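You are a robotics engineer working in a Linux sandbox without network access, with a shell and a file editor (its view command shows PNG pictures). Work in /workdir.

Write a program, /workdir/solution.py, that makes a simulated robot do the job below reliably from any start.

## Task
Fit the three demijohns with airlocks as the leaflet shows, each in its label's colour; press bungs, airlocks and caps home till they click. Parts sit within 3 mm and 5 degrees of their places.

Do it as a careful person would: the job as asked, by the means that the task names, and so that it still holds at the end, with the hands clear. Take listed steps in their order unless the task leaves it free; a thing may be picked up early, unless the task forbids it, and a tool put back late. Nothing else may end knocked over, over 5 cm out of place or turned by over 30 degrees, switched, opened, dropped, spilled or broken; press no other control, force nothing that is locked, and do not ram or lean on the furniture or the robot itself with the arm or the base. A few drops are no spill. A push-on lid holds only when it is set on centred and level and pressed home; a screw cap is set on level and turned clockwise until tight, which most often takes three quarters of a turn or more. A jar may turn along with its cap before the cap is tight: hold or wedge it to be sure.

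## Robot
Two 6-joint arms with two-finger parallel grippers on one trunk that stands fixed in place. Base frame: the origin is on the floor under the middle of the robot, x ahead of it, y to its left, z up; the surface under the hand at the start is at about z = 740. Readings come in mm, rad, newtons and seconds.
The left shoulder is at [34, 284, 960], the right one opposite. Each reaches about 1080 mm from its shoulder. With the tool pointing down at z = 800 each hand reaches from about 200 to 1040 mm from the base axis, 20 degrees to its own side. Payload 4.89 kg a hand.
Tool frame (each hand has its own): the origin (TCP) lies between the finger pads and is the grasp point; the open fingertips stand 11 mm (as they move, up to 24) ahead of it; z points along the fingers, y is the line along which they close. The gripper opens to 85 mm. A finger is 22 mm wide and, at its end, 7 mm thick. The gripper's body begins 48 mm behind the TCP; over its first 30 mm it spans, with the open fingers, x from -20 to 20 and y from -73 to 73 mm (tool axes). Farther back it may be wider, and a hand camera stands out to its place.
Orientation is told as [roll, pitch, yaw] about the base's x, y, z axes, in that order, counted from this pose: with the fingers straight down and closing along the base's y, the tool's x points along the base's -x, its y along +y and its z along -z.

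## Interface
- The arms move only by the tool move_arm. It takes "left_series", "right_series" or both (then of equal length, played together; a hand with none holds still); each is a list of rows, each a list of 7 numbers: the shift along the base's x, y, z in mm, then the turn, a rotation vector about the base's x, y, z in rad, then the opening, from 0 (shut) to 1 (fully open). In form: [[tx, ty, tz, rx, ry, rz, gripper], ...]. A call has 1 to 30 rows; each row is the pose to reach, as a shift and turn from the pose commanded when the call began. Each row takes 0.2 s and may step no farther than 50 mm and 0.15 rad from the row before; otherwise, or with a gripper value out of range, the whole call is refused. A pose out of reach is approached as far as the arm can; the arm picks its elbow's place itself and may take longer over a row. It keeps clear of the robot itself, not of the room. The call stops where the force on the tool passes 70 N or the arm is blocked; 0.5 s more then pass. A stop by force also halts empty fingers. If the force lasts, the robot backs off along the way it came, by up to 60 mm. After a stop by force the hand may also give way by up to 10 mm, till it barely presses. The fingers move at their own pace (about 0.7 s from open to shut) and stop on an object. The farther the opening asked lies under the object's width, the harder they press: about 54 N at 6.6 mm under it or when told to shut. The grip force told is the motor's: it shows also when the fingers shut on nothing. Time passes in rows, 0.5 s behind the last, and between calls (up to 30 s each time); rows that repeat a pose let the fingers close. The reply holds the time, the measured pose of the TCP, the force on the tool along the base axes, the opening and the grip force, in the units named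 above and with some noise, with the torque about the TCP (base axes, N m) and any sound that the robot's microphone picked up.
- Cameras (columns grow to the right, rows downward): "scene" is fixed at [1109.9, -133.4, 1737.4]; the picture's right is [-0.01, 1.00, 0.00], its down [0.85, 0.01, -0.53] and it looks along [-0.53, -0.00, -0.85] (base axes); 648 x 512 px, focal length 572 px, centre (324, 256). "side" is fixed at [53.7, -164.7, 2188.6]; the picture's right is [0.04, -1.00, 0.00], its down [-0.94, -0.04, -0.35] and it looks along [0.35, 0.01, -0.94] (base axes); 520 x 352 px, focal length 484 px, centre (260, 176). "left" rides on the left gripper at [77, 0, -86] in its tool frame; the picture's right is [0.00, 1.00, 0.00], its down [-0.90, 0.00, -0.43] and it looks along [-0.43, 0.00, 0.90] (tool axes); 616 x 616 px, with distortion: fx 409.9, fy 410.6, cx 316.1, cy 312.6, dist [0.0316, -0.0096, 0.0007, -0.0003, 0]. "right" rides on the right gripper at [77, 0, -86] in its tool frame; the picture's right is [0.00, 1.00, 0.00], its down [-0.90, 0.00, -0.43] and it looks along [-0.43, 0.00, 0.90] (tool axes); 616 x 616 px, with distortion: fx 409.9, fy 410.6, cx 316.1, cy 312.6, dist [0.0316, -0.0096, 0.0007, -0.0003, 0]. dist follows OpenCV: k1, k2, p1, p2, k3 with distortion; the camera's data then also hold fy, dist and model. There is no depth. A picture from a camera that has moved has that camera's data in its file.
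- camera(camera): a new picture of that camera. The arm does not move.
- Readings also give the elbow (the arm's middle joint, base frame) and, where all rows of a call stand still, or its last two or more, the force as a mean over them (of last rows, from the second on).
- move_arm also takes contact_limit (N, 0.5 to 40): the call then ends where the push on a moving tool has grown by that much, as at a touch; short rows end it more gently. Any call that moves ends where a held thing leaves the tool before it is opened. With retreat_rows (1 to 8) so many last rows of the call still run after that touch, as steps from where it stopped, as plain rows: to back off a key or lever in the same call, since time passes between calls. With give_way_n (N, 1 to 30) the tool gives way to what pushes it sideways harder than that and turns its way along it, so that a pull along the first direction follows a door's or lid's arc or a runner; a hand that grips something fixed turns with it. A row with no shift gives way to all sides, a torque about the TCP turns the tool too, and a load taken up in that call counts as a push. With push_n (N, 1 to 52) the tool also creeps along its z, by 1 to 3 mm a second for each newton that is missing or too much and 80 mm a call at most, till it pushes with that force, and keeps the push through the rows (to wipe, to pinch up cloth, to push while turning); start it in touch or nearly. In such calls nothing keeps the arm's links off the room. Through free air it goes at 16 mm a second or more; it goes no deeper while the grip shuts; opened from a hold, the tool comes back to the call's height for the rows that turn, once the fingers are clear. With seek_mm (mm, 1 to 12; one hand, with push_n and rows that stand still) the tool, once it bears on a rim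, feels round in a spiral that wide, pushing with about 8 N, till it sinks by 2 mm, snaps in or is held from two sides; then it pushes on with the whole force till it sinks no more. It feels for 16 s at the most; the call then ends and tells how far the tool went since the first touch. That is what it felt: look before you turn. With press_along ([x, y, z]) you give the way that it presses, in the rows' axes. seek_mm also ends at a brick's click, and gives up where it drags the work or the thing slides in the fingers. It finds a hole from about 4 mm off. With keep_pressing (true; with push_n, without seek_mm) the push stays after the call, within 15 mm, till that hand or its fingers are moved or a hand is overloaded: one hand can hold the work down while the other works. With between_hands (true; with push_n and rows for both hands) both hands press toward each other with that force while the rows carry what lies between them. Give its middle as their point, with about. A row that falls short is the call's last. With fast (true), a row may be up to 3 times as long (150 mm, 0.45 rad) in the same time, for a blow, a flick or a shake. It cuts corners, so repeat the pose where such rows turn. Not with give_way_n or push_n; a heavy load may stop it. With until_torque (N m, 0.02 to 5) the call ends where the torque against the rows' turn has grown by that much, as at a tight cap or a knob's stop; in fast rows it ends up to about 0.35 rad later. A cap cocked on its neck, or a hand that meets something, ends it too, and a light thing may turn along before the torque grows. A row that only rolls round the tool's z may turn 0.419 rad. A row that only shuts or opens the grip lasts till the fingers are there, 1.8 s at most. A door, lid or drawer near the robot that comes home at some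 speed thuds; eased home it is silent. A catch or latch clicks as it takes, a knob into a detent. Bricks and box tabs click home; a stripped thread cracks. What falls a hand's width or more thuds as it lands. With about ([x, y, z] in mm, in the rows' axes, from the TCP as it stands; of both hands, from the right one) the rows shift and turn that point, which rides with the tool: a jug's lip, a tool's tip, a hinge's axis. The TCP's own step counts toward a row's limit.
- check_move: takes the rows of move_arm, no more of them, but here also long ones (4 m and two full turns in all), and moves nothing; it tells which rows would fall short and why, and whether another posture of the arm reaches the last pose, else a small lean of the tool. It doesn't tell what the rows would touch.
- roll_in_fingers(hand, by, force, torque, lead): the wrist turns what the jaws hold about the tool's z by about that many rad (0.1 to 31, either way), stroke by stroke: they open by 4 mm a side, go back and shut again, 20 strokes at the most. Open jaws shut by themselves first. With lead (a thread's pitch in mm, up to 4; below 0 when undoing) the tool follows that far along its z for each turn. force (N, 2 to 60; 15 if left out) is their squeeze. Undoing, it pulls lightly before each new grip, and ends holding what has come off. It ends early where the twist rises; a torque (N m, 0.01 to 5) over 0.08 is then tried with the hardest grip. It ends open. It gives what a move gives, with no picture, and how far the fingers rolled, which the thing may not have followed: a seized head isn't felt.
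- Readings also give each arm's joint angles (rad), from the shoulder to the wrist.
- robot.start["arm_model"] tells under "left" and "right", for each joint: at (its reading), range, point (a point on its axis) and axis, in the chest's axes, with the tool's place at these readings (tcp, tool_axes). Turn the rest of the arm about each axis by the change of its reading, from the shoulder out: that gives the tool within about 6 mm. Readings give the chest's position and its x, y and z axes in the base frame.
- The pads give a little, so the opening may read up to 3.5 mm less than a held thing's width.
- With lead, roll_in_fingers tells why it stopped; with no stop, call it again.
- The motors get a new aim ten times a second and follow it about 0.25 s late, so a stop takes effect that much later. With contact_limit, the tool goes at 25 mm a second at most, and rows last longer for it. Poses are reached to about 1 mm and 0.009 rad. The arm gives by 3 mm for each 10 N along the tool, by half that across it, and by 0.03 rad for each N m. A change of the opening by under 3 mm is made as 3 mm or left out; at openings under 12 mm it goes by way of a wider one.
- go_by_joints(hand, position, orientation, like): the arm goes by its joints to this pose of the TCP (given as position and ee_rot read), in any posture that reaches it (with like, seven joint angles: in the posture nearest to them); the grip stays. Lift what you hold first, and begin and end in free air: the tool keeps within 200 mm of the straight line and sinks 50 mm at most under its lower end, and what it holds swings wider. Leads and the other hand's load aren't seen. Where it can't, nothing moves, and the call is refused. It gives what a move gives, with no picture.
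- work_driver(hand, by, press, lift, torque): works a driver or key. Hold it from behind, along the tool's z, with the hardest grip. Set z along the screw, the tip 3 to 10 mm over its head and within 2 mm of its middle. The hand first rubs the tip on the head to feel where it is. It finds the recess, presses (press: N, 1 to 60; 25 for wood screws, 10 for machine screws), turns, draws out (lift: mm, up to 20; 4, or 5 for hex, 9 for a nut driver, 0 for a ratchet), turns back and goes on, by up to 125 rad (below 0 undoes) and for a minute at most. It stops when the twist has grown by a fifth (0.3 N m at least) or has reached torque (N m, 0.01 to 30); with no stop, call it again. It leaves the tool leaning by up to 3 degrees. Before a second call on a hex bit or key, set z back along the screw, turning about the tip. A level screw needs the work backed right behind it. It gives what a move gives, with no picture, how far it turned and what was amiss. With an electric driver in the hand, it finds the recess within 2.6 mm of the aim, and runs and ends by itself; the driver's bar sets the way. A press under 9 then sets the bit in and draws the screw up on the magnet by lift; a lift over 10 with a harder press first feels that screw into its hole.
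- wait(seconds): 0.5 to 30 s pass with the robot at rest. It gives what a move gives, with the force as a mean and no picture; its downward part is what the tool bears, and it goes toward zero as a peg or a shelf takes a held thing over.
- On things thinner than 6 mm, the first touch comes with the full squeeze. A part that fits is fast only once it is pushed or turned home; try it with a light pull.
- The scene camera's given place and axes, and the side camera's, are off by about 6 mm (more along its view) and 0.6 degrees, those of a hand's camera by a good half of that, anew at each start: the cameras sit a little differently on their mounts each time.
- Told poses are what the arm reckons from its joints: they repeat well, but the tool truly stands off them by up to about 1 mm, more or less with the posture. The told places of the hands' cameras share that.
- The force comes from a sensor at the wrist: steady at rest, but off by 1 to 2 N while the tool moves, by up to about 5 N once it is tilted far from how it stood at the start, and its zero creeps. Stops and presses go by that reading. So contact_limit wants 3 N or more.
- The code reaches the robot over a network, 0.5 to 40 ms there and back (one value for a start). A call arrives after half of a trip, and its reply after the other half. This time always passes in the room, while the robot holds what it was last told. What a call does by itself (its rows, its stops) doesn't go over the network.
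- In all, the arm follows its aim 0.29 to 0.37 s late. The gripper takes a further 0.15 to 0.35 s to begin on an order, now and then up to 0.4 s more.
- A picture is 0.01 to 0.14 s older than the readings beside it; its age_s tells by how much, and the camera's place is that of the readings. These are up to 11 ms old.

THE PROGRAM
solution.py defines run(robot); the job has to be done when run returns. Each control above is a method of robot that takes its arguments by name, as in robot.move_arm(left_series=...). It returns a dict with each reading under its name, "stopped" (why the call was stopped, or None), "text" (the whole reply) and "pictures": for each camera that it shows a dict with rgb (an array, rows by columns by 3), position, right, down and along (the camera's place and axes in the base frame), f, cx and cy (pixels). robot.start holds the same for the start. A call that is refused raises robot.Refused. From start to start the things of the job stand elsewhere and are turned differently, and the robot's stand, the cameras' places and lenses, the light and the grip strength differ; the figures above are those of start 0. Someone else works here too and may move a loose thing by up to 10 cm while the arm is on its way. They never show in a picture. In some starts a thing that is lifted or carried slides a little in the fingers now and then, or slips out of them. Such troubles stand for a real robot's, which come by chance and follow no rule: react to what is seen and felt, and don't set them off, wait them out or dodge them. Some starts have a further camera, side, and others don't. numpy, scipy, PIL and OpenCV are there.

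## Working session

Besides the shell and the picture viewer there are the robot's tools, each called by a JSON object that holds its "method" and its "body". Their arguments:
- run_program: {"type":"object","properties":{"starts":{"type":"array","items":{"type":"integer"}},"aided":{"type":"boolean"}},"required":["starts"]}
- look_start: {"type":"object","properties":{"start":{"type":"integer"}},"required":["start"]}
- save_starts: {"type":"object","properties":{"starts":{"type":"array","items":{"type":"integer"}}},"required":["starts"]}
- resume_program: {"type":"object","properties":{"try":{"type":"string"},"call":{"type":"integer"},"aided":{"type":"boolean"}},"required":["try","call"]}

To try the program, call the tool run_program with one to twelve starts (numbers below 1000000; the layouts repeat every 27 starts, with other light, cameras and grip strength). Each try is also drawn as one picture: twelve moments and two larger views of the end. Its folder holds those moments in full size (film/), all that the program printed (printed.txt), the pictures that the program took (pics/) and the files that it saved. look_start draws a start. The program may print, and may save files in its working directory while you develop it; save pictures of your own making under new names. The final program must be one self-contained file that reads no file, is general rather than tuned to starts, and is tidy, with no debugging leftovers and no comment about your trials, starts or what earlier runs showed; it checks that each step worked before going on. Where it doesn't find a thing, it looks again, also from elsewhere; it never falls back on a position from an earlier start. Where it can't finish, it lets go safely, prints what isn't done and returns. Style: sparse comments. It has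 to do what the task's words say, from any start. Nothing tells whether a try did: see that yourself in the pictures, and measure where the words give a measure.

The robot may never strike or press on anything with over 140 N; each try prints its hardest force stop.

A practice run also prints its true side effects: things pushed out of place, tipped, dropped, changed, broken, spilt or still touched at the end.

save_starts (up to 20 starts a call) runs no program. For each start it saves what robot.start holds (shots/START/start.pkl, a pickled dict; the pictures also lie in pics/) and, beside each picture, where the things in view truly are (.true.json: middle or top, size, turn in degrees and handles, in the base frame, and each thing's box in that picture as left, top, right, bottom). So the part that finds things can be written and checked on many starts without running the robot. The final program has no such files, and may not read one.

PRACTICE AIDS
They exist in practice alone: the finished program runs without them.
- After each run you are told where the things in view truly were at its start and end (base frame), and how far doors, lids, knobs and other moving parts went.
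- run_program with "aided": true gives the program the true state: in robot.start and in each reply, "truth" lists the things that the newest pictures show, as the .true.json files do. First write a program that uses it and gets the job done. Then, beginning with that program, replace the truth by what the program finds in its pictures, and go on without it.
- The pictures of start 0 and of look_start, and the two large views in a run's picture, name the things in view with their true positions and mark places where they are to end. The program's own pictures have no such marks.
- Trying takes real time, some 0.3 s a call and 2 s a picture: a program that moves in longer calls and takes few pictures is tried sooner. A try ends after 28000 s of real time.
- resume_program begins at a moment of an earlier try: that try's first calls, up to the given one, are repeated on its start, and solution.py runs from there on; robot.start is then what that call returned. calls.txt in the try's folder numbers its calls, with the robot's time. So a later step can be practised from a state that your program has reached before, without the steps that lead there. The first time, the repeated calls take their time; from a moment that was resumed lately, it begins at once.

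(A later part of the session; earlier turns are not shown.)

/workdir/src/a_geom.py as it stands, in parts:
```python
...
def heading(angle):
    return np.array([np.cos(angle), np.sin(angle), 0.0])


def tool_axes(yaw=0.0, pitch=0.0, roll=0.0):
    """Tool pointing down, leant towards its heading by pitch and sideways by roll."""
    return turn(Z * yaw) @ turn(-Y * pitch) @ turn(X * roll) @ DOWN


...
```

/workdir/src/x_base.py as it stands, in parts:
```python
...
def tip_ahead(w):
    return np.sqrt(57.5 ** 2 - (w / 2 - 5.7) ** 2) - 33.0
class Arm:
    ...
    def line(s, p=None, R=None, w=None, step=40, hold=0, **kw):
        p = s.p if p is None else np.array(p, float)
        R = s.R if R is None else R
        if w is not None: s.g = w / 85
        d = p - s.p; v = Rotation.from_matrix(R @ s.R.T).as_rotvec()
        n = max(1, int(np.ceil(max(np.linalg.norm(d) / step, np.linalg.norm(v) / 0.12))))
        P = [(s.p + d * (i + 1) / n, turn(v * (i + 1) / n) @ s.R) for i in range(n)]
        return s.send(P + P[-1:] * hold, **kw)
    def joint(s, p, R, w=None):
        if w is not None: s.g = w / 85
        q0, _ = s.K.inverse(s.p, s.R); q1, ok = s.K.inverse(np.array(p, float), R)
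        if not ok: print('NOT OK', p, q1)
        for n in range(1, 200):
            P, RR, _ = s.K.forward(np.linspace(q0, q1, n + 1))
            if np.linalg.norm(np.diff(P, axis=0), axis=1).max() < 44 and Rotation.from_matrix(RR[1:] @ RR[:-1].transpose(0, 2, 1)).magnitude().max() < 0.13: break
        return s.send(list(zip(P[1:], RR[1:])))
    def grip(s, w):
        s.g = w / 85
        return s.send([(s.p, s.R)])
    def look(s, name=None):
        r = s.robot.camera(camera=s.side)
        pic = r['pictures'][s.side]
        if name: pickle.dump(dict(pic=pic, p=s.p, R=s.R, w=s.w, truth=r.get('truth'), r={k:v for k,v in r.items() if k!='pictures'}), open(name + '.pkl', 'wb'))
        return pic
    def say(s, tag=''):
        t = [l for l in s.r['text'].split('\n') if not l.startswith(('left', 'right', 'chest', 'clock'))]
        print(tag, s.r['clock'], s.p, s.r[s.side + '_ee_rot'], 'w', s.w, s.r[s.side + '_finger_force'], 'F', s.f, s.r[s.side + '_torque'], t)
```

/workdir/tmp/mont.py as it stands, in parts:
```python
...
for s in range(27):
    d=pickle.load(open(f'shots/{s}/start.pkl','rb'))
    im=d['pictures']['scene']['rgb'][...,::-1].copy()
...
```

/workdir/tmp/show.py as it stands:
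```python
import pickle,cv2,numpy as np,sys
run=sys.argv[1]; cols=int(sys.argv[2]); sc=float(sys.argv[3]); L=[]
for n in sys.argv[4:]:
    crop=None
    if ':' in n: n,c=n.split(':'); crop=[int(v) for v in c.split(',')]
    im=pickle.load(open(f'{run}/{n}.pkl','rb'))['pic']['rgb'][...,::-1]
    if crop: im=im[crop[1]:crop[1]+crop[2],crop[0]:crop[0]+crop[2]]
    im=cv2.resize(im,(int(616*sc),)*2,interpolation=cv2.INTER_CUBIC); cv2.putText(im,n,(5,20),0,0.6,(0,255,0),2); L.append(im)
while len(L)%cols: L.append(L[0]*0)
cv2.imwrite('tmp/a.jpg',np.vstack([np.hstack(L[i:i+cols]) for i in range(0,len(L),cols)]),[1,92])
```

View /workdir/tmp/a.jpg

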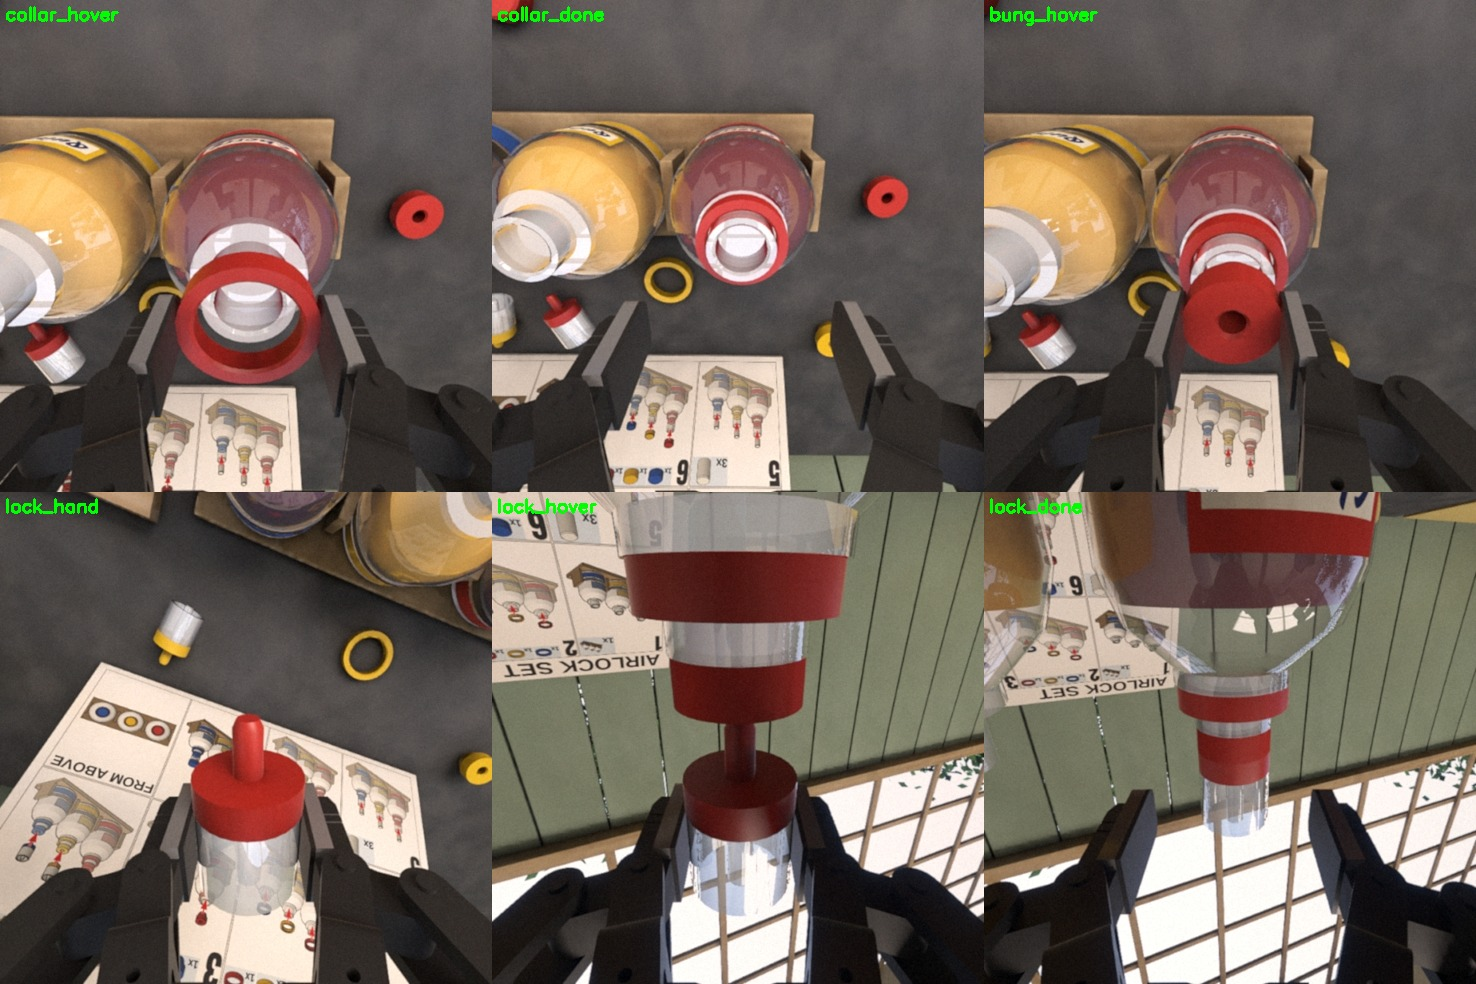

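View /workdir/runs/006_start0/film.png

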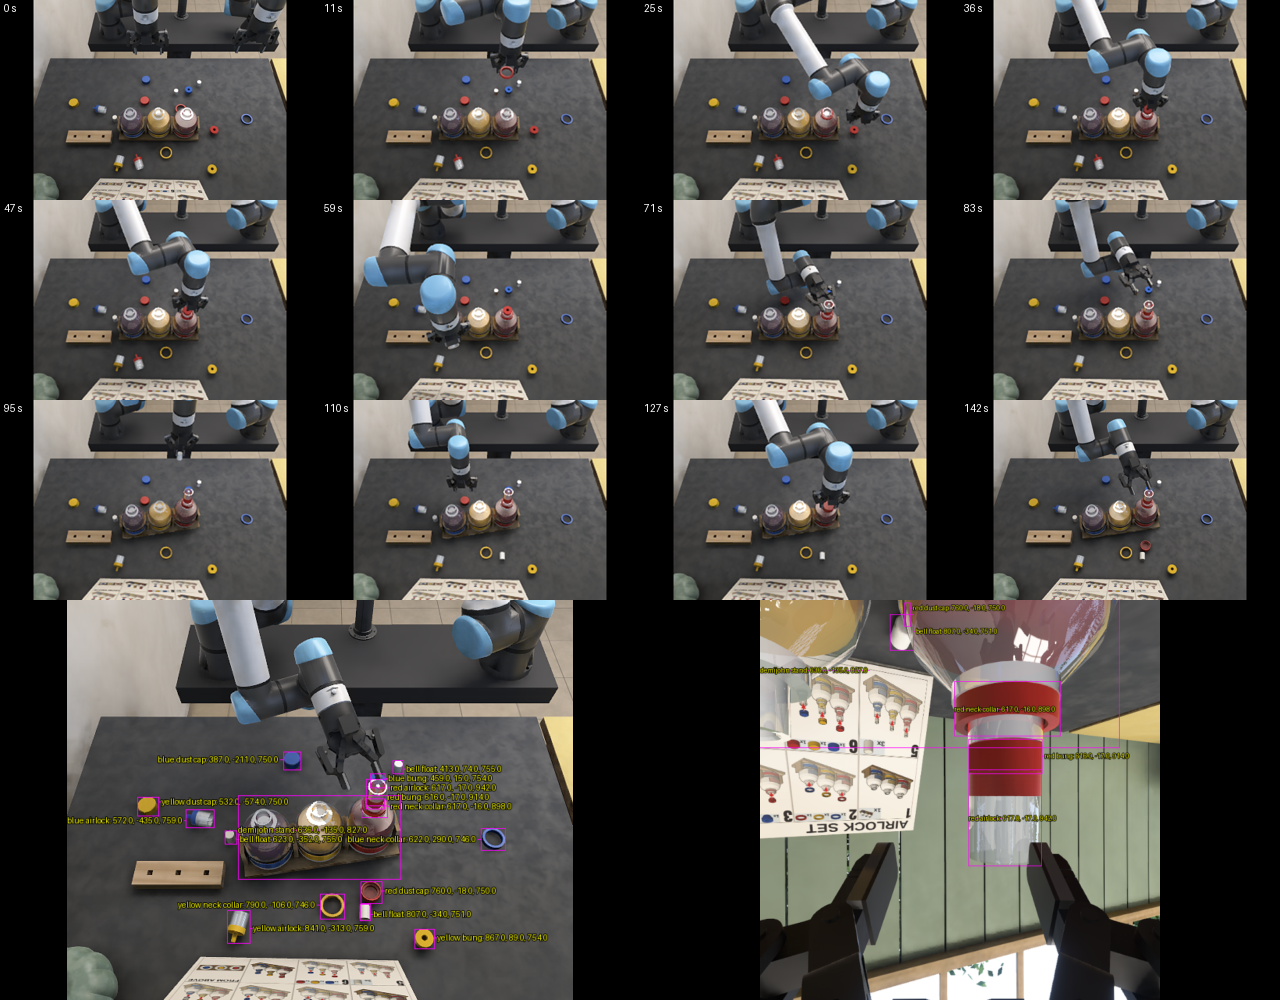

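```bash
cd /workdir; sed -n 52,66p runs/006_start0/calls.txt | cut -c1-60 | tr '\n' ';'; cat > src/x4.py <<'E'
def run(robot):
    A, B = Arm(robot, 'right'), Arm(robot, 'left')
    D = tool_axes()
    def where(name, near=None):
        A.look('tmp')
        T = pickle.load(open('tmp.pkl', 'rb'))['truth']
        c = [t for t in T if t['name'] == name]
        if near is not None: c.sort(key=lambda t: np.linalg.norm(np.array(t['centre'][:2]) - near[:2]))
        print('  truth', [(t['name'], t['centre'], t['tilt'], t['foot_top_z']) for t in c[:1] + T[-1:]]); return c[0] if c else None
    def pick(name, xy, w, top, depth, sq, yaw=0):
        R = tool_axes(yaw)
        A.joint([*xy, 1060], R, w=w + 16); where(name, np.array(xy))
        A.line([*xy, 860]); xy = where(name, np.array(xy))['centre'][:2]
        A.line([*xy, 860])
        A.line([*xy, top - depth + tip_ahead(w)], R); where(name, np.array(xy)); A.grip(w - sq); A.say('grip ' + name)
        A.line([*xy, 1060]); A.say('lifted')
        A.joint([650, -20, 1060], D)
        return np.array([*where('red airlock')['centre'][:2], 0])
    def down(z0, z1, tag):
        A.line(J + Z * z0, D); A.line(J + Z * z0, D); A.look(tag + '_hover'); A.say('hover')
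        A.line(J + Z * z1, D, step=2, contact_limit=4); A.say('touch')
    A.line([600, -47, 1040]); where('red airlock')
    J = pick('bell float', (467, -51), 22, 771, 6, 3)
    down(982 + 25 + 24, 995, 'float'); where('bell float', J); A.grip(32); A.line(J + Z * 1060); A.look('float_done'); where('bell float', J)
    J = pick('red dust cap', (520, -213), 46, 761, 14, 6)
    down(990 + 7 + 22, 980, 'cap'); where('red dust cap')
    for f in (10, 20, 30, 40, 50):
        A.line(hold=3, push_n=f); A.say(f'push {f}')
        if 'snap' in A.r['text']: break
    A.grip(62); A.line(J + Z * 1060); A.look('cap_done'); where('red dust cap')
    A.joint([520, -100, 1060], tool_axes(0.3, 1.126)); A.line([560, -60, 985]); A.look('all_done')
    A.line([540, -140, 900], tool_axes(0, 0.9)); A.look('jars')
    A.line([500, -140, 1060])
    P = np.array([600, 160, 1100.]); h = 0.75
    R = tool_axes(h, 1.126); along = R @ np.array([-0.43, 0, 0.903])
    A.joint(P + 60 * Z - along * 330 - R @ np.array([77, 0, -86.]), R)
    for n, (yaw, w) in enumerate(((0, 85), (0, 38), (0, 0), (-np.pi / 2, 38))):
        B.joint(P, tool_axes(h + yaw), w=w); B.grip(w); A.look(f'grip{n}'); pickle.dump((B.p, B.R, B.w), open(f'grip{n}_B.pkl', 'wb'))
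    B.joint([400, 450, 1150], D, w=85)
    A.joint([450, -450, 1150], tool_axes(-0.9)); A.look('wall1')
    A.joint([750, -450, 1130], tool_axes(-0.5)); A.look('wall2')
    A.joint([750, -450, 1130], tool_axes(0.9)); A.look('wall3')
    B.joint([700, 300, 1130], tool_axes(-0.9)); B.look('wall4')
    B.joint([550, 300, 1130], tool_axes(1.2)); B.look('wall5')
E
cat src/a_geom.py src/x_base.py src/x4.py > solution.py
```

```text
52 66.6 s move_arm;53 67.5 s move_arm;54 67.5 s camera;55 71.1 s move_arm;56 72.7 s move_arm;57 74.3 s move_arm;58 76.0 s move_arm;59 77.6 s move_arm;60 79.2 s move_arm;61 81.2 s move_arm;62 82.3 s move_arm;63 82.3 s camera;64 82.3 s camera;65 83.4 s move_arm;66 86.8 s move_arm;
```

{"method": "resume_program", "body": {"try": "runs/006_start0", "call": 64, "aided": true}}

```text
start 0: the program ran to its end; ended at 174 s after 75 calls; force stops 0; side effects: none; picture: runs/007_start0/film.png
truly, at the start (base frame, mm): red neck collar middle [566.0, -29.0, 746.0], turned -90.0 degrees; bell float middle [467.0, -51.0, 755.0], turned 118.0 degrees; yellow neck collar middle [790.0, -106.0, 746.0], turned -110.0 degrees; bell float middle [413.0, 74.0, 755.0], turned -44.0 degrees; blue neck collar middle [622.0, 290.0, 746.0], turned 112.0 degrees; bell float middle [623.0, -352.0, 755.0], turned 97.0 degrees; red bung middle [686.0, 120.0, 754.0], turned 135.0 degrees; red airlock middle [834.0, -229.0, 759.0], turned -160.0 degrees; red dust cap middle [520.0, -213.0, 750.0], turned 154.0 degrees; yellow bung middle [867.0, 89.0, 754.0], turned 144.0 degrees; yellow airlock middle [841.0, -313.0, 759.0], turned -11.0 degrees; yellow dust cap middle [532.0, -574.0, 750.0], turned 56.0 degrees; blue bung middle [459.0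, 15.0, 754.0], turned -114.0 degrees; blue airlock middle [572.0, -435.0, 759.0], turned -101.0 degrees; blue dust cap middle [387.0, -211.0, 750.0], turned -5.0 degrees; demijohn stand middle [670.0, -140.0, 827.0], turned -90.0 degrees
truly, at the end (base frame, mm): red neck collar middle [671.0, -20.0, 898.0], turned -90.0 degrees; bell float middle [670.0, -20.0, 964.0], turned 118.0 degrees; yellow neck collar middle [790.0, -106.0, 746.0], turned -110.0 degrees; bell float middle [413.0, 74.0, 755.0], turned -44.0 degrees; blue neck collar middle [622.0, 290.0, 746.0], turned 112.0 degrees; bell float middle [623.0, -352.0, 755.0], turned 97.0 degrees; red bung middle [671.0, -20.0, 914.0], turned 135.0 degrees; red airlock middle [671.0, -20.0, 942.0], turned -158.0 degrees; red dust cap middle [671.0, -20.0, 976.0], turned 154.0 degrees; yellow bung middle [867.0, 89.0, 754.0], turned 144.0 degrees; yellow airlock middle [841.0, -313.0, 759.0], turned -11.0 degrees; yellow dust cap middle [532.0, -574.0, 750.0], turned 56.0 degrees; blue bung middle [459.0, 15.0, 754.0], turned -114.0 degrees; blue airlock middle [572.0, -435.0, 759.0], turned -101.0 degrees; blue dust cap middle [387.0, -211.0, 750.0], turned -5.0 degrees; airlock holder middle [720.0, -460.0, 754.0], turned -90.0 degrees
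0.2] [-0.02, 0.05, 0.02] []
lifted 95.4 [ 466.3  -51.6 1060.7] [0.0, 0.005, 0.005] w 22.6 19.8 F [-0.2 -0.3 -1.1] [0.02, -0.01, -0.01] []
  truth [('red airlock', [670.0, -20.0, 942.0], 0, [908.0, 976.0]), ('demijohn stand', [670.0, -140.0, 827.0], 0, [740.0, 914.0])]
hover 98.7 [ 670.2  -19.9 1030.8] [0.003, 0.0, -0.004] w 22.6 20.2 F [ 0.4 -0.6 -0.5] [0.08, 0.05, 0.01] []
touch 103.0 [669.9 -20.  996.8] [-0.003, -0.002, 0.005] w 22.6 19.3 F [-0.2  0.   1.8] [0.02, -0.02, 0.03] []
  truth [('bell float', [670.0, -20.0, 964.0], 0, [948.0, 979.0]), ('demijohn stand', [670.0, -140.0, 827.0], 0, [740.0, 914.0])]
  truth [('bell float', [670.0, -20.0, 964.0], 0, [948.0, 979.0]), ('demijohn stand', [670.0, -140.0, 827.0], 0, [740.0, 914.0])]
  truth [('red dust cap', [520.0, -213.0, 750.0], 0, [740.0, 761.0]), ('demijohn stand', [670.0, -140.0, 827.0], 0, [740.0, 914.0])]
  truth [('red dust cap', [520.0, -213.0, 750.0], 0, [740.0, 761.0]), ('demijohn stand', [670.0, -140.0, 827.0], 0, [740.0, 914.0])]
  truth [('red dust cap', [520.0, -213.0, 750.0], 0, [740.0, 761.0]), ('demijohn stand', [670.0, -140.0, 827.0], 0, [740.0, 914.0])]
grip red dust cap 113.1 [ 520.4 -212.9  768.7] [0.002, -0.002, 0.005] w 45.5 30.9 F [0.3 0.4 0.3] [-0.07, 0.04, 0.02] []
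lifted 115.3 [ 519.6 -213.1 1060.3] [0.002, 0.0, 0.005] w 45.5 30.9 F [ 0.1  0.3 -0.8] [-0.05, 0.02, -0.02] []
  truth [('red airlock', [670.0, -20.0, 942.0], 0, [908.0, 976.0]), ('demijohn stand', [670.0, -140.0, 827.0], 0, [740.0, 914.0])]
hover 119.2 [ 670.   -19.5 1018.7] [0.005, 0.0, 0.005] w 45.5 31.3 F [ 0.   0.2 -0.5] [-0.03, 0.01, 0.02] []
touch 122.1 [ 669.3  -19.4 1000.6] [0.005, 0.0, 0.005] w 45.5 31.5 F [0.1 0.7 0.3] [-0.09, 0.04, 0.02] ["stopped in row 11 (right hand): the force on the tool changed by as much as was asked; the commanded pose now lies on the row's line, as far along as the tool got"]
  truth [('red dust cap', [668.0, -19.0, 983.0], 0, [972.0, 993.0]), ('demijohn stand', [670.0, -140.0, 827.0], 0, [740.0, 914.0])]
push 10 123.6 [669.3 -20.3 998.6] [0.002, -0.005, 0.003] w 45.5 30.8 F [-1.  -1.5  7.5] [-0.23, -0.01, -0.01] []
push 20 125.0 [671.  -19.6 994.3] [0.007, -0.009, 0.004] w 45.5 31.4 F [ 0.5 -0.6 18.5] [-0.1, 0.06, 0.01] []
push 30 126.4 [671.1 -20.1 992.1] [0.005, -0.014, 0.004] w 45.5 31.8 F [ 1.4 -3.5 27.5] [-0.19, 0.04, -0.01] ['heard: snap']
  truth [('red dust cap', [671.0, -20.0, 976.0], 0, [965.0, 986.0]), ('demijohn stand', [670.0, -140.0, 827.0], 0, [740.0, 914.0])]
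```

```bash
cd /workdir; python3 tmp/show.py runs/007_start0 4 0.72 grip0:130,170,360 grip1:130,170,360 grip3:130,170,360 all_done jars float_hover float_done cap_hover wall1 wall2 wall4 wall5
```

```text
(no output)
```

View /workdir/tmp/a.jpg

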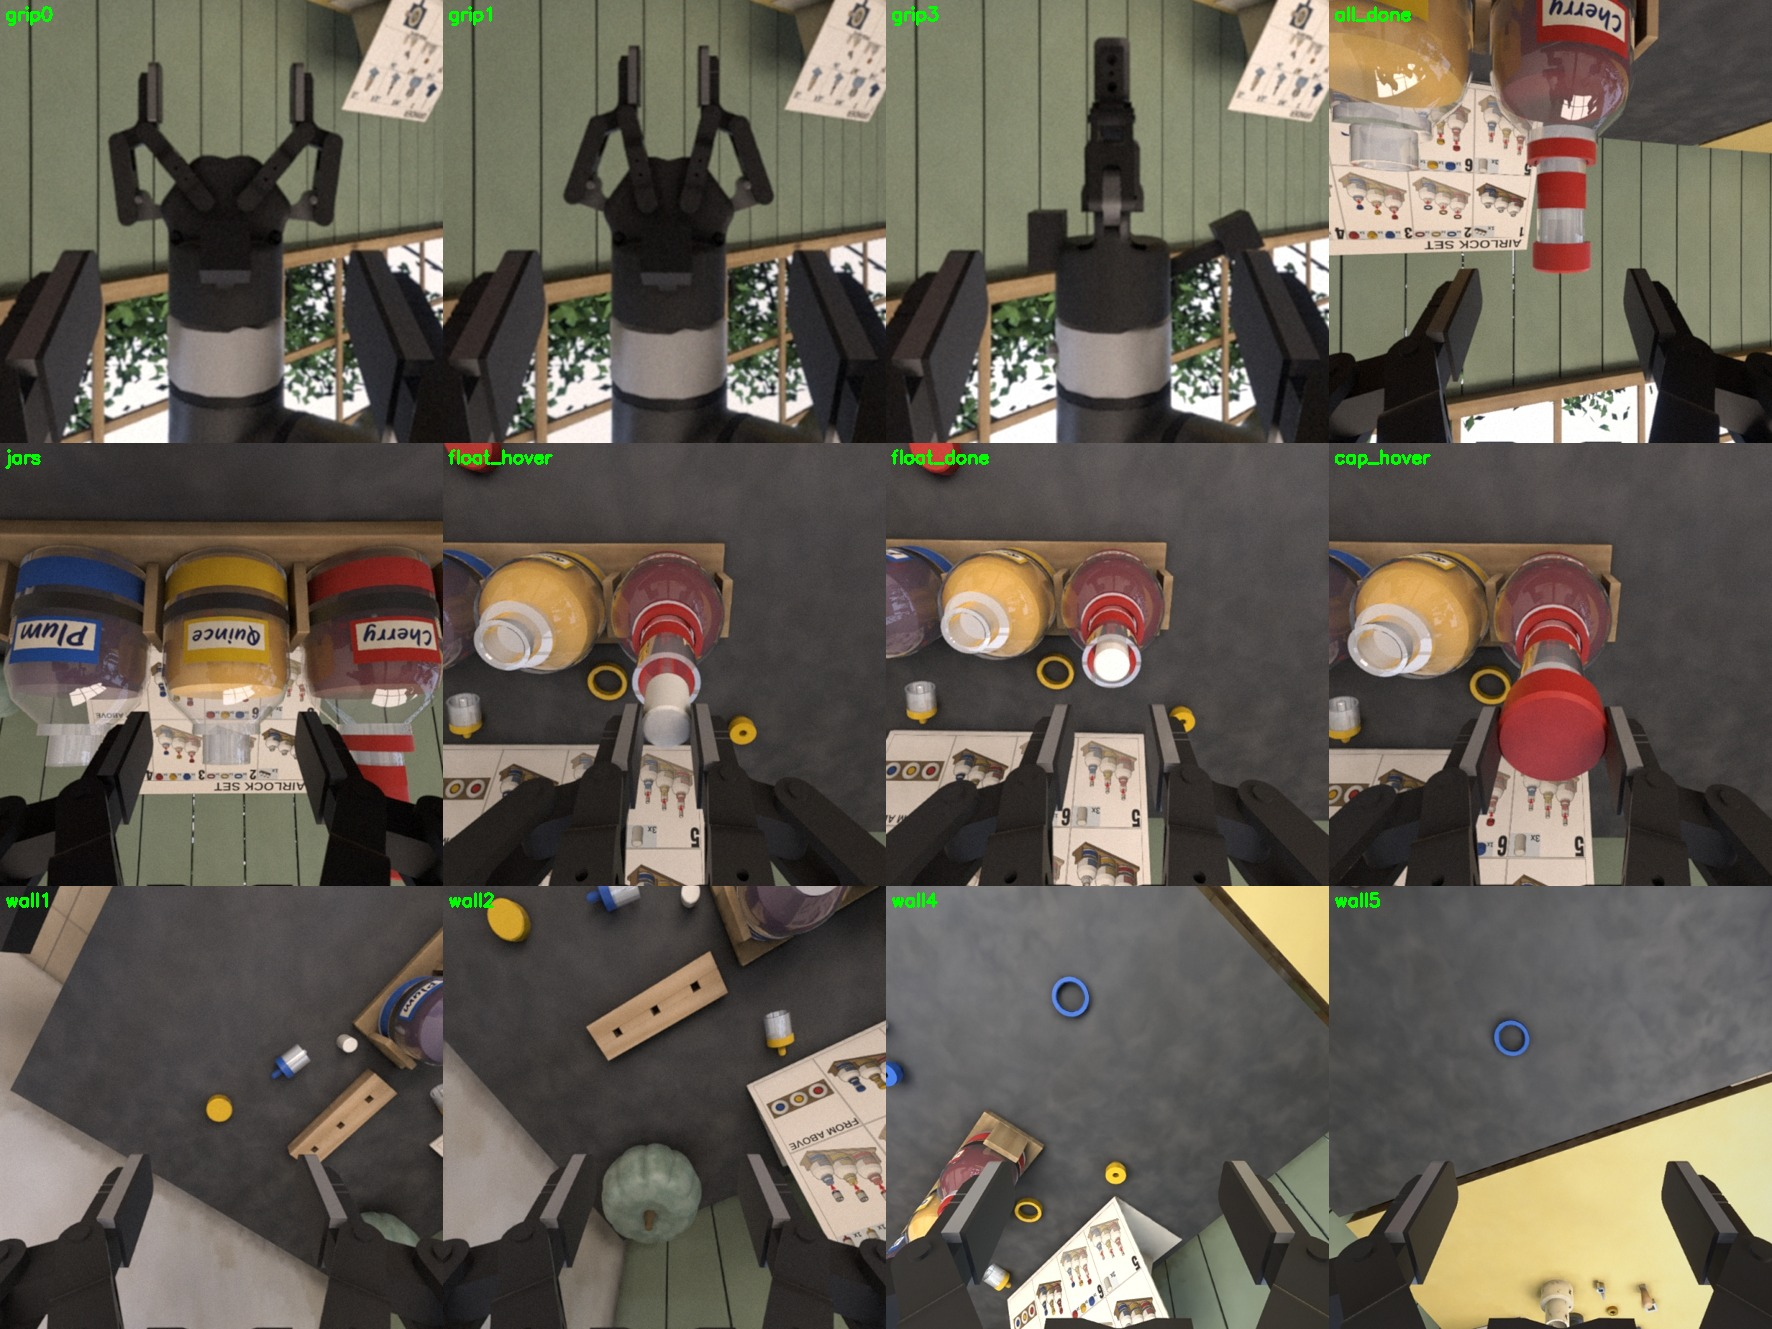

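```bash
cd /workdir; cat > tmp/rect.py <<'E'
import pickle,cv2,numpy as np
exec(open('src/a_geom.py').read())
def proj(pic,P):
    M=np.array([pic['right'],pic['down'],pic['along']]); c=(P-pic['position'])@M.T
    x,y=c[...,0]/c[...,2],c[...,1]/c[...,2]; r2=x*x+y*y
    k1,k2,p1,p2,k3=pic.get('dist',np.zeros(5)); s=1+k1*r2+k2*r2*r2
    u=(x*s+2*p1*x*y+p2*(r2+2*x*x))*pic['f']+pic['cx']; v=(y*s+p1*(r2+2*y*y)+2*p2*x*y)*pic.get('fy',pic['f'])+pic['cy']
    bad=(c[...,2]<=0)|(r2>1.5); u[bad]=-9;v[bad]=-9
    return u,v
def rect(pic,o,a,b,ra,rb,s,grid,gamma=1):
    A=np.arange(ra[0],ra[1],1/s);B=np.arange(rb[0],rb[1],1/s)
    P=o+A[None,:,None]*a+B[:,None,None]*b
    u,v=proj(pic,P); im=cv2.remap(pic['rgb'][...,::-1].copy(),u.astype('f4'),v.astype('f4'),cv2.INTER_CUBIC)
    im=(255*(im/255.)**gamma).astype('u1'); ov=im.copy()
    for g in range(-2000,2000,grid):
        if ra[0]<=g<ra[1]: x=int((g-ra[0])*s); cv2.line(ov,(x,0),(x,9999),(0,255,255),1); cv2.putText(im,str(g),(x+1,10),0,0.35,(0,0,255),1)
        if rb[0]<=g<rb[1]: y=int((g-rb[0])*s); cv2.line(ov,(0,y),(9999,y),(0,255,255),1); cv2.putText(im,str(g),(1,y-1),0,0.35,(0,0,255),1)
    return cv2.addWeighted(im,0.75,ov,0.25,0)
L=lambda n:pickle.load(open(n+'.pkl','rb'))
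E
cat > tmp/t2.py <<'E'
exec(open('tmp/rect.py').read())
out=[]
for n,ax in ((0,1),(2,1),(3,0)):
    p,R,w=L(f'runs/007_start0/grip{n}_B'); pic=L(f'runs/007_start0/grip{n}')['pic']
    out.append(rect(pic,p,R[:,ax],R[:,2],(-100,110),(-160,40),2.5,20,0.6))
top=np.hstack(out)
pic=L('runs/005_start0/side1')['pic']; a=rect(pic,np.array([670,-140,0.]),Y,Z,(-100,110),(730,930),2.5,20)
pic=L('runs/007_start0/jars')['pic']; b=rect(pic,np.array([670,-140,0.]),Y,Z,(-100,110),(730,930),2.5,20)
pic=L('runs/007_start0/all_done')['pic']; c=rect(pic,np.array([670,-20,0.]),heading(0.3+np.pi/2),Z,(-100,110),(800,1000),2.5,20)
cv2.imwrite('tmp/a.jpg',np.vstack([top,np.hstack([a,b,c])]))
out=[]
for n in ('007_start0/wall1','007_start0/wall2','007_start0/wall3','007_start0/wall4'):
    out.append(rect(L('runs/'+n)['pic'],Z*740,Y,X,(-900,600),(200,1300),0.55,100))
cv2.imwrite('tmp/b.jpg',np.vstack([np.hstack(out[:2]),np.hstack(out[2:])]))
E
python3 tmp/t2.py
```

```text
(no output)
```

View /workdir/tmp/a.jpg

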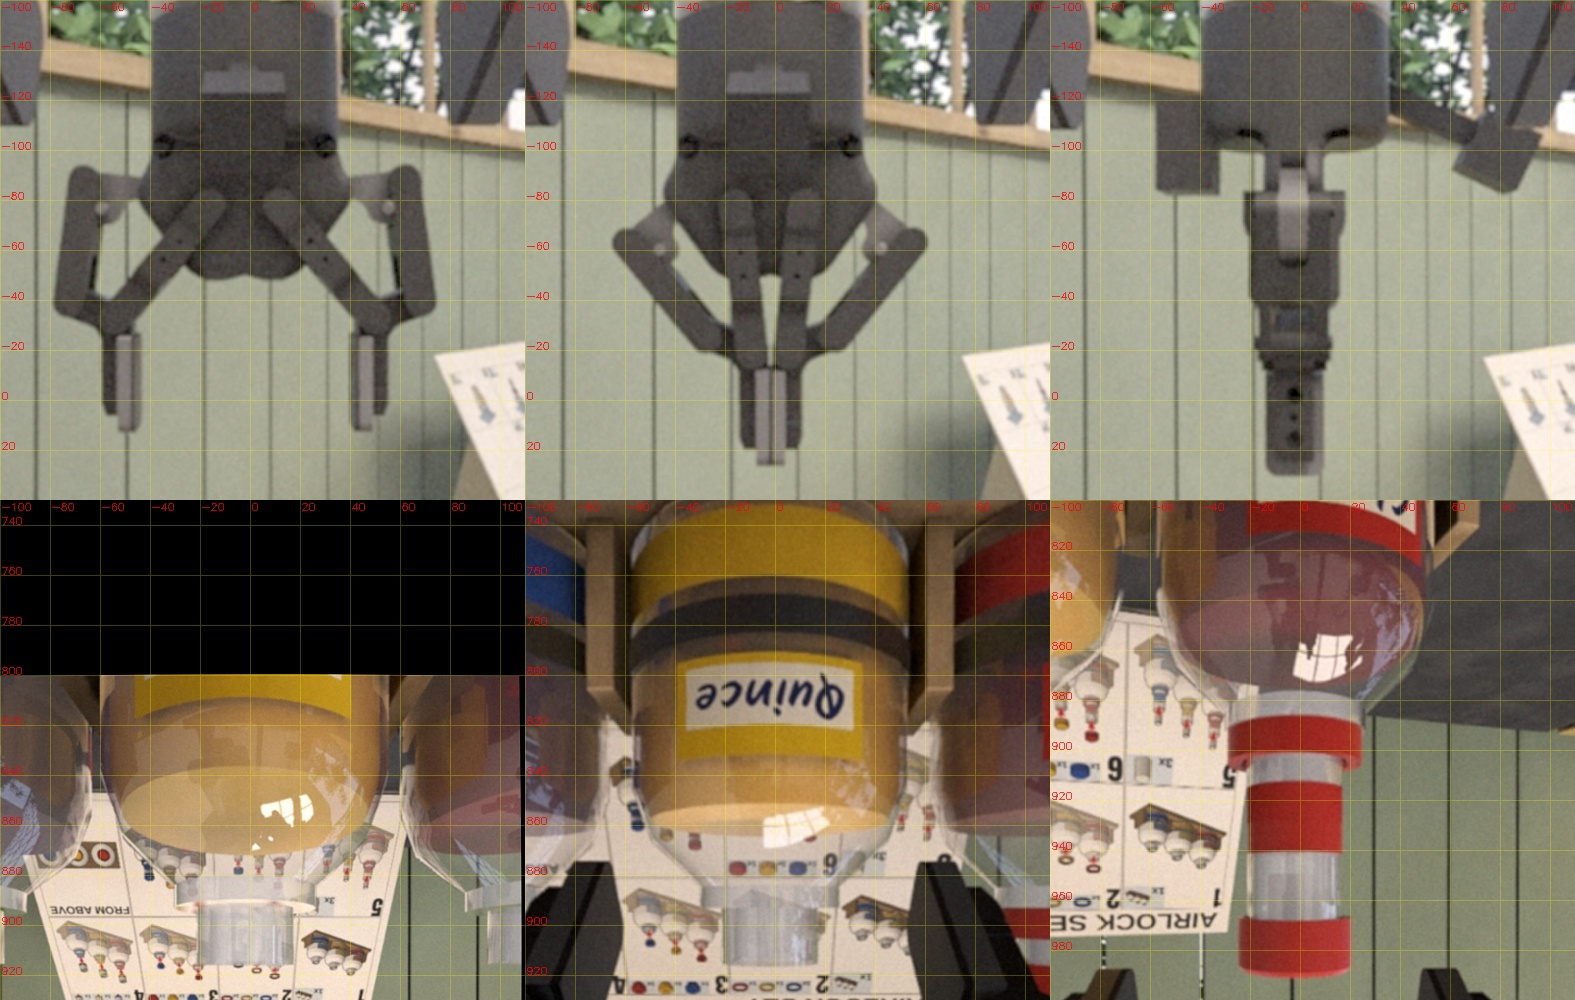

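View /workdir/tmp/b.jpg

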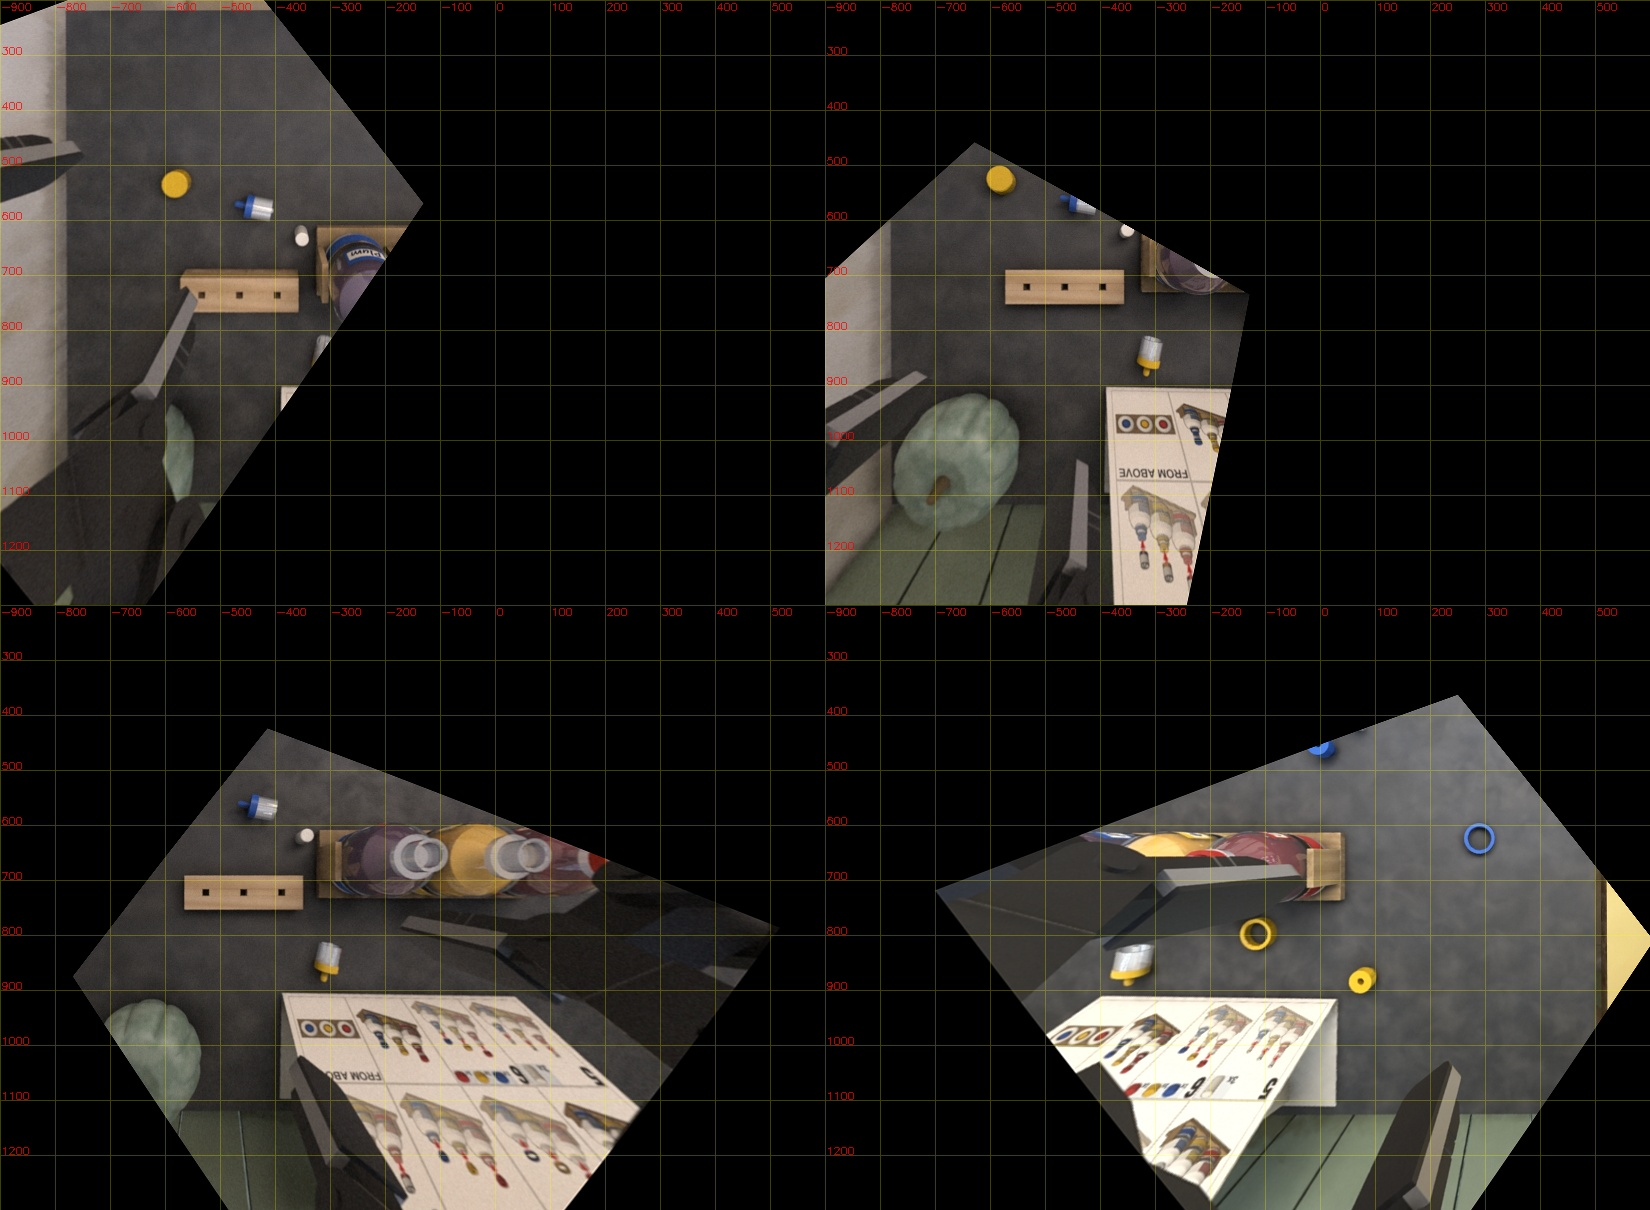

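{"method": "save_starts", "body": {"starts": [27,28,29,30,31,32,33,34,35,36,37,38,39,40,41,42,43,44,45,46]}}

```text
shots/27: start.pkl, pics/000_scene.true.json, pics/000_right.true.json, pics/000_left.true.json, pics/000_side.true.json
shots/28: start.pkl, pics/000_scene.true.json, pics/000_right.true.json, pics/000_left.true.json, pics/000_side.true.json
shots/29: start.pkl, pics/000_scene.true.json, pics/000_right.true.json, pics/000_left.true.json, pics/000_side.true.json
shots/30: start.pkl, pics/000_scene.true.json, pics/000_right.true.json, pics/000_left.true.json, pics/000_side.true.json
shots/31: start.pkl, pics/000_scene.true.json, pics/000_right.true.json, pics/000_left.true.json, pics/000_side.true.json
shots/32: start.pkl, pics/000_scene.true.json, pics/000_right.true.json, pics/000_left.true.json, pics/000_side.true.json
shots/33: start.pkl, pics/000_scene.true.json, pics/000_right.true.json, pics/000_left.true.json, pics/000_side.true.json
shots/34: start.pkl, pics/000_scene.true.json, pics/000_right.true.json, pics/000_left.true.json, pics/000_side.true.json
shots/35: start.pkl, pics/000_scene.true.json, pics/000_right.true.json, pics/000_left.true.json, pics/000_side.true.json
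shots/36: start.pkl, pics/000_scene.true.json, pics/000_right.true.json, pics/000_left.true.json, pics/000_side.true.json
shots/37: start.pkl, pics/000_scene.true.json, pics/000_right.true.json, pics/000_left.true.json, pics/000_side.true.json
shots/38: start.pkl, pics/000_scene.true.json, pics/000_right.true.json, pics/000_left.true.json, pics/000_side.true.json
shots/39: start.pkl, pics/000_scene.true.json, pics/000_right.true.json, pics/000_left.true.json, pics/000_side.true.json
shots/40: start.pkl, pics/000_scene.true.json, pics/000_right.true.json, pics/000_left.true.json, pics/000_side.true.json
shots/41: start.pkl, pics/000_scene.true.json, pics/000_right.true.json, pics/000_left.true.json, pics/000_side.true.json
shots/42: start.pkl, pics/000_scene.true.json, pics/000_right.true.json, pics/000_left.true.json, pics/000_side.true.json
shots/43: start.pkl, pics/000_scene.true.json, pics/000_right.true.json, pics/000_left.true.json, pics/000_side.true.json
shots/44: start.pkl, pics/000_scene.true.json, pics/000_right.true.json, pics/000_left.true.json, pics/000_side.true.json
shots/45: start.pkl, pics/000_scene.true.json, pics/000_right.true.json, pics/000_left.true.json, pics/000_side.true.json
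shots/46: start.pkl, pics/000_scene.true.json, pics/000_right.true.json, pics/000_left.true.json, pics/000_side.true.json
```

```bash
cd /workdir; cat > tmp/t3.py <<'E'
exec(open('tmp/rect.py').read())
import json,collections
S=collections.defaultdict(list); ims=[]
for s in range(47):
    d=L(f'shots/{s}/start')
    for c in ('left','right'):
        pic=d['pictures'][c]; im=pic['rgb']; T=json.load(open(f'shots/{s}/pics/000_{c}.true.json'))['things']
        tab=np.median(im[:200].reshape(-1,3),0); g=tab.mean()/tab
        S['table'].append([*tab/tab.mean(),tab.mean(),np.std(im[:60,280:340,1].astype(float)-cv2.GaussianBlur(im[:60,280:340,1].astype('f4'),(0,0),2))])
        ims.append((tab[0]/tab[2],tab.mean(),s,c,im))
        for t in T:
            n=t['name'].split(); P=np.array([[*t['centre'][:2],t['foot_top_z'][1]]])
            if n[-1] in('cap','float'): pass
            elif n[-1]=='bung': P[0,1]+=12
            elif n[-1]=='holder': P[0,1]+=30
            else: continue
            u,v=proj(pic,P); u,v=int(u[0]),int(v[0])
            if not(5<u<610 and 5<v<380): continue
            col=im[v-1:v+2,u-1:u+2].reshape(-1,3).mean(0)*g
            h,sa,va=cv2.cvtColor(col[None,None].astype('f4')/255,cv2.COLOR_RGB2HSV)[0,0]
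            S[n[0]].append([(h+60)%360-60,sa,va*255,va*255/tab.mean()])
np.set_printoptions(precision=2,suppress=True)
for k,v in S.items(): print(k,len(v)); print(np.percentile(v,[0,5,50,95,100],axis=0).T)
a=sorted(ims,key=lambda x:x[0]); b=sorted(ims,key=lambda x:x[1])
sel=a[:2]+a[-2:]+b[:2]+b[-2:]
o=[cv2.putText(cv2.resize(x[4][...,::-1],(440,440)),f'{x[2]}{x[3]}',(5,20),0,.6,(0,255,0),2) for x in sel]
cv2.imwrite('tmp/a.jpg',np.vstack([np.hstack(o[:4]),np.hstack(o[4:])]))
E
python3 tmp/t3.py
```

```text
table 94
[[  0.91   0.96   1.01   1.07   1.09]
 [  0.98   0.99   1.     1.02   1.03]
 [  0.91   0.94   0.99   1.05   1.08]
 [ 61.    70.33  90.5  113.7  140.67]
 [  0.67   0.74   1.34   3.84   5.23]]
bell 133
[[-27.21  22.68  55.63 223.18 267.93]
 [  0.     0.01   0.04   0.09   0.13]
 [159.48 209.1  247.64 264.33 269.2 ]
 [  1.5    2.28   2.78   3.12   3.55]]
red 85
[[  1.81   2.5    3.21   4.09 292.03]
 [  0.02   0.57   0.71   0.76   0.81]
 [ 92.97 144.86 201.73 245.09 258.4 ]
 [  1.1    1.74   2.24   2.56   3.09]]
blue 108
[[214.48 218.55 219.71 221.56 222.82]
 [  0.38   0.55   0.67   0.73   0.81]
 [ 79.53 142.61 189.69 223.85 261.22]
 [  0.88   1.49   2.1    2.56   2.67]]
yellow 71
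[[ 29.99  44.67  46.72  56.53  61.43]
 [  0.08   0.58   0.77   0.84   0.96]
 [ 96.27 129.88 226.29 257.67 261.97]
 [  0.99   1.58   2.53   2.87   3.11]]
```

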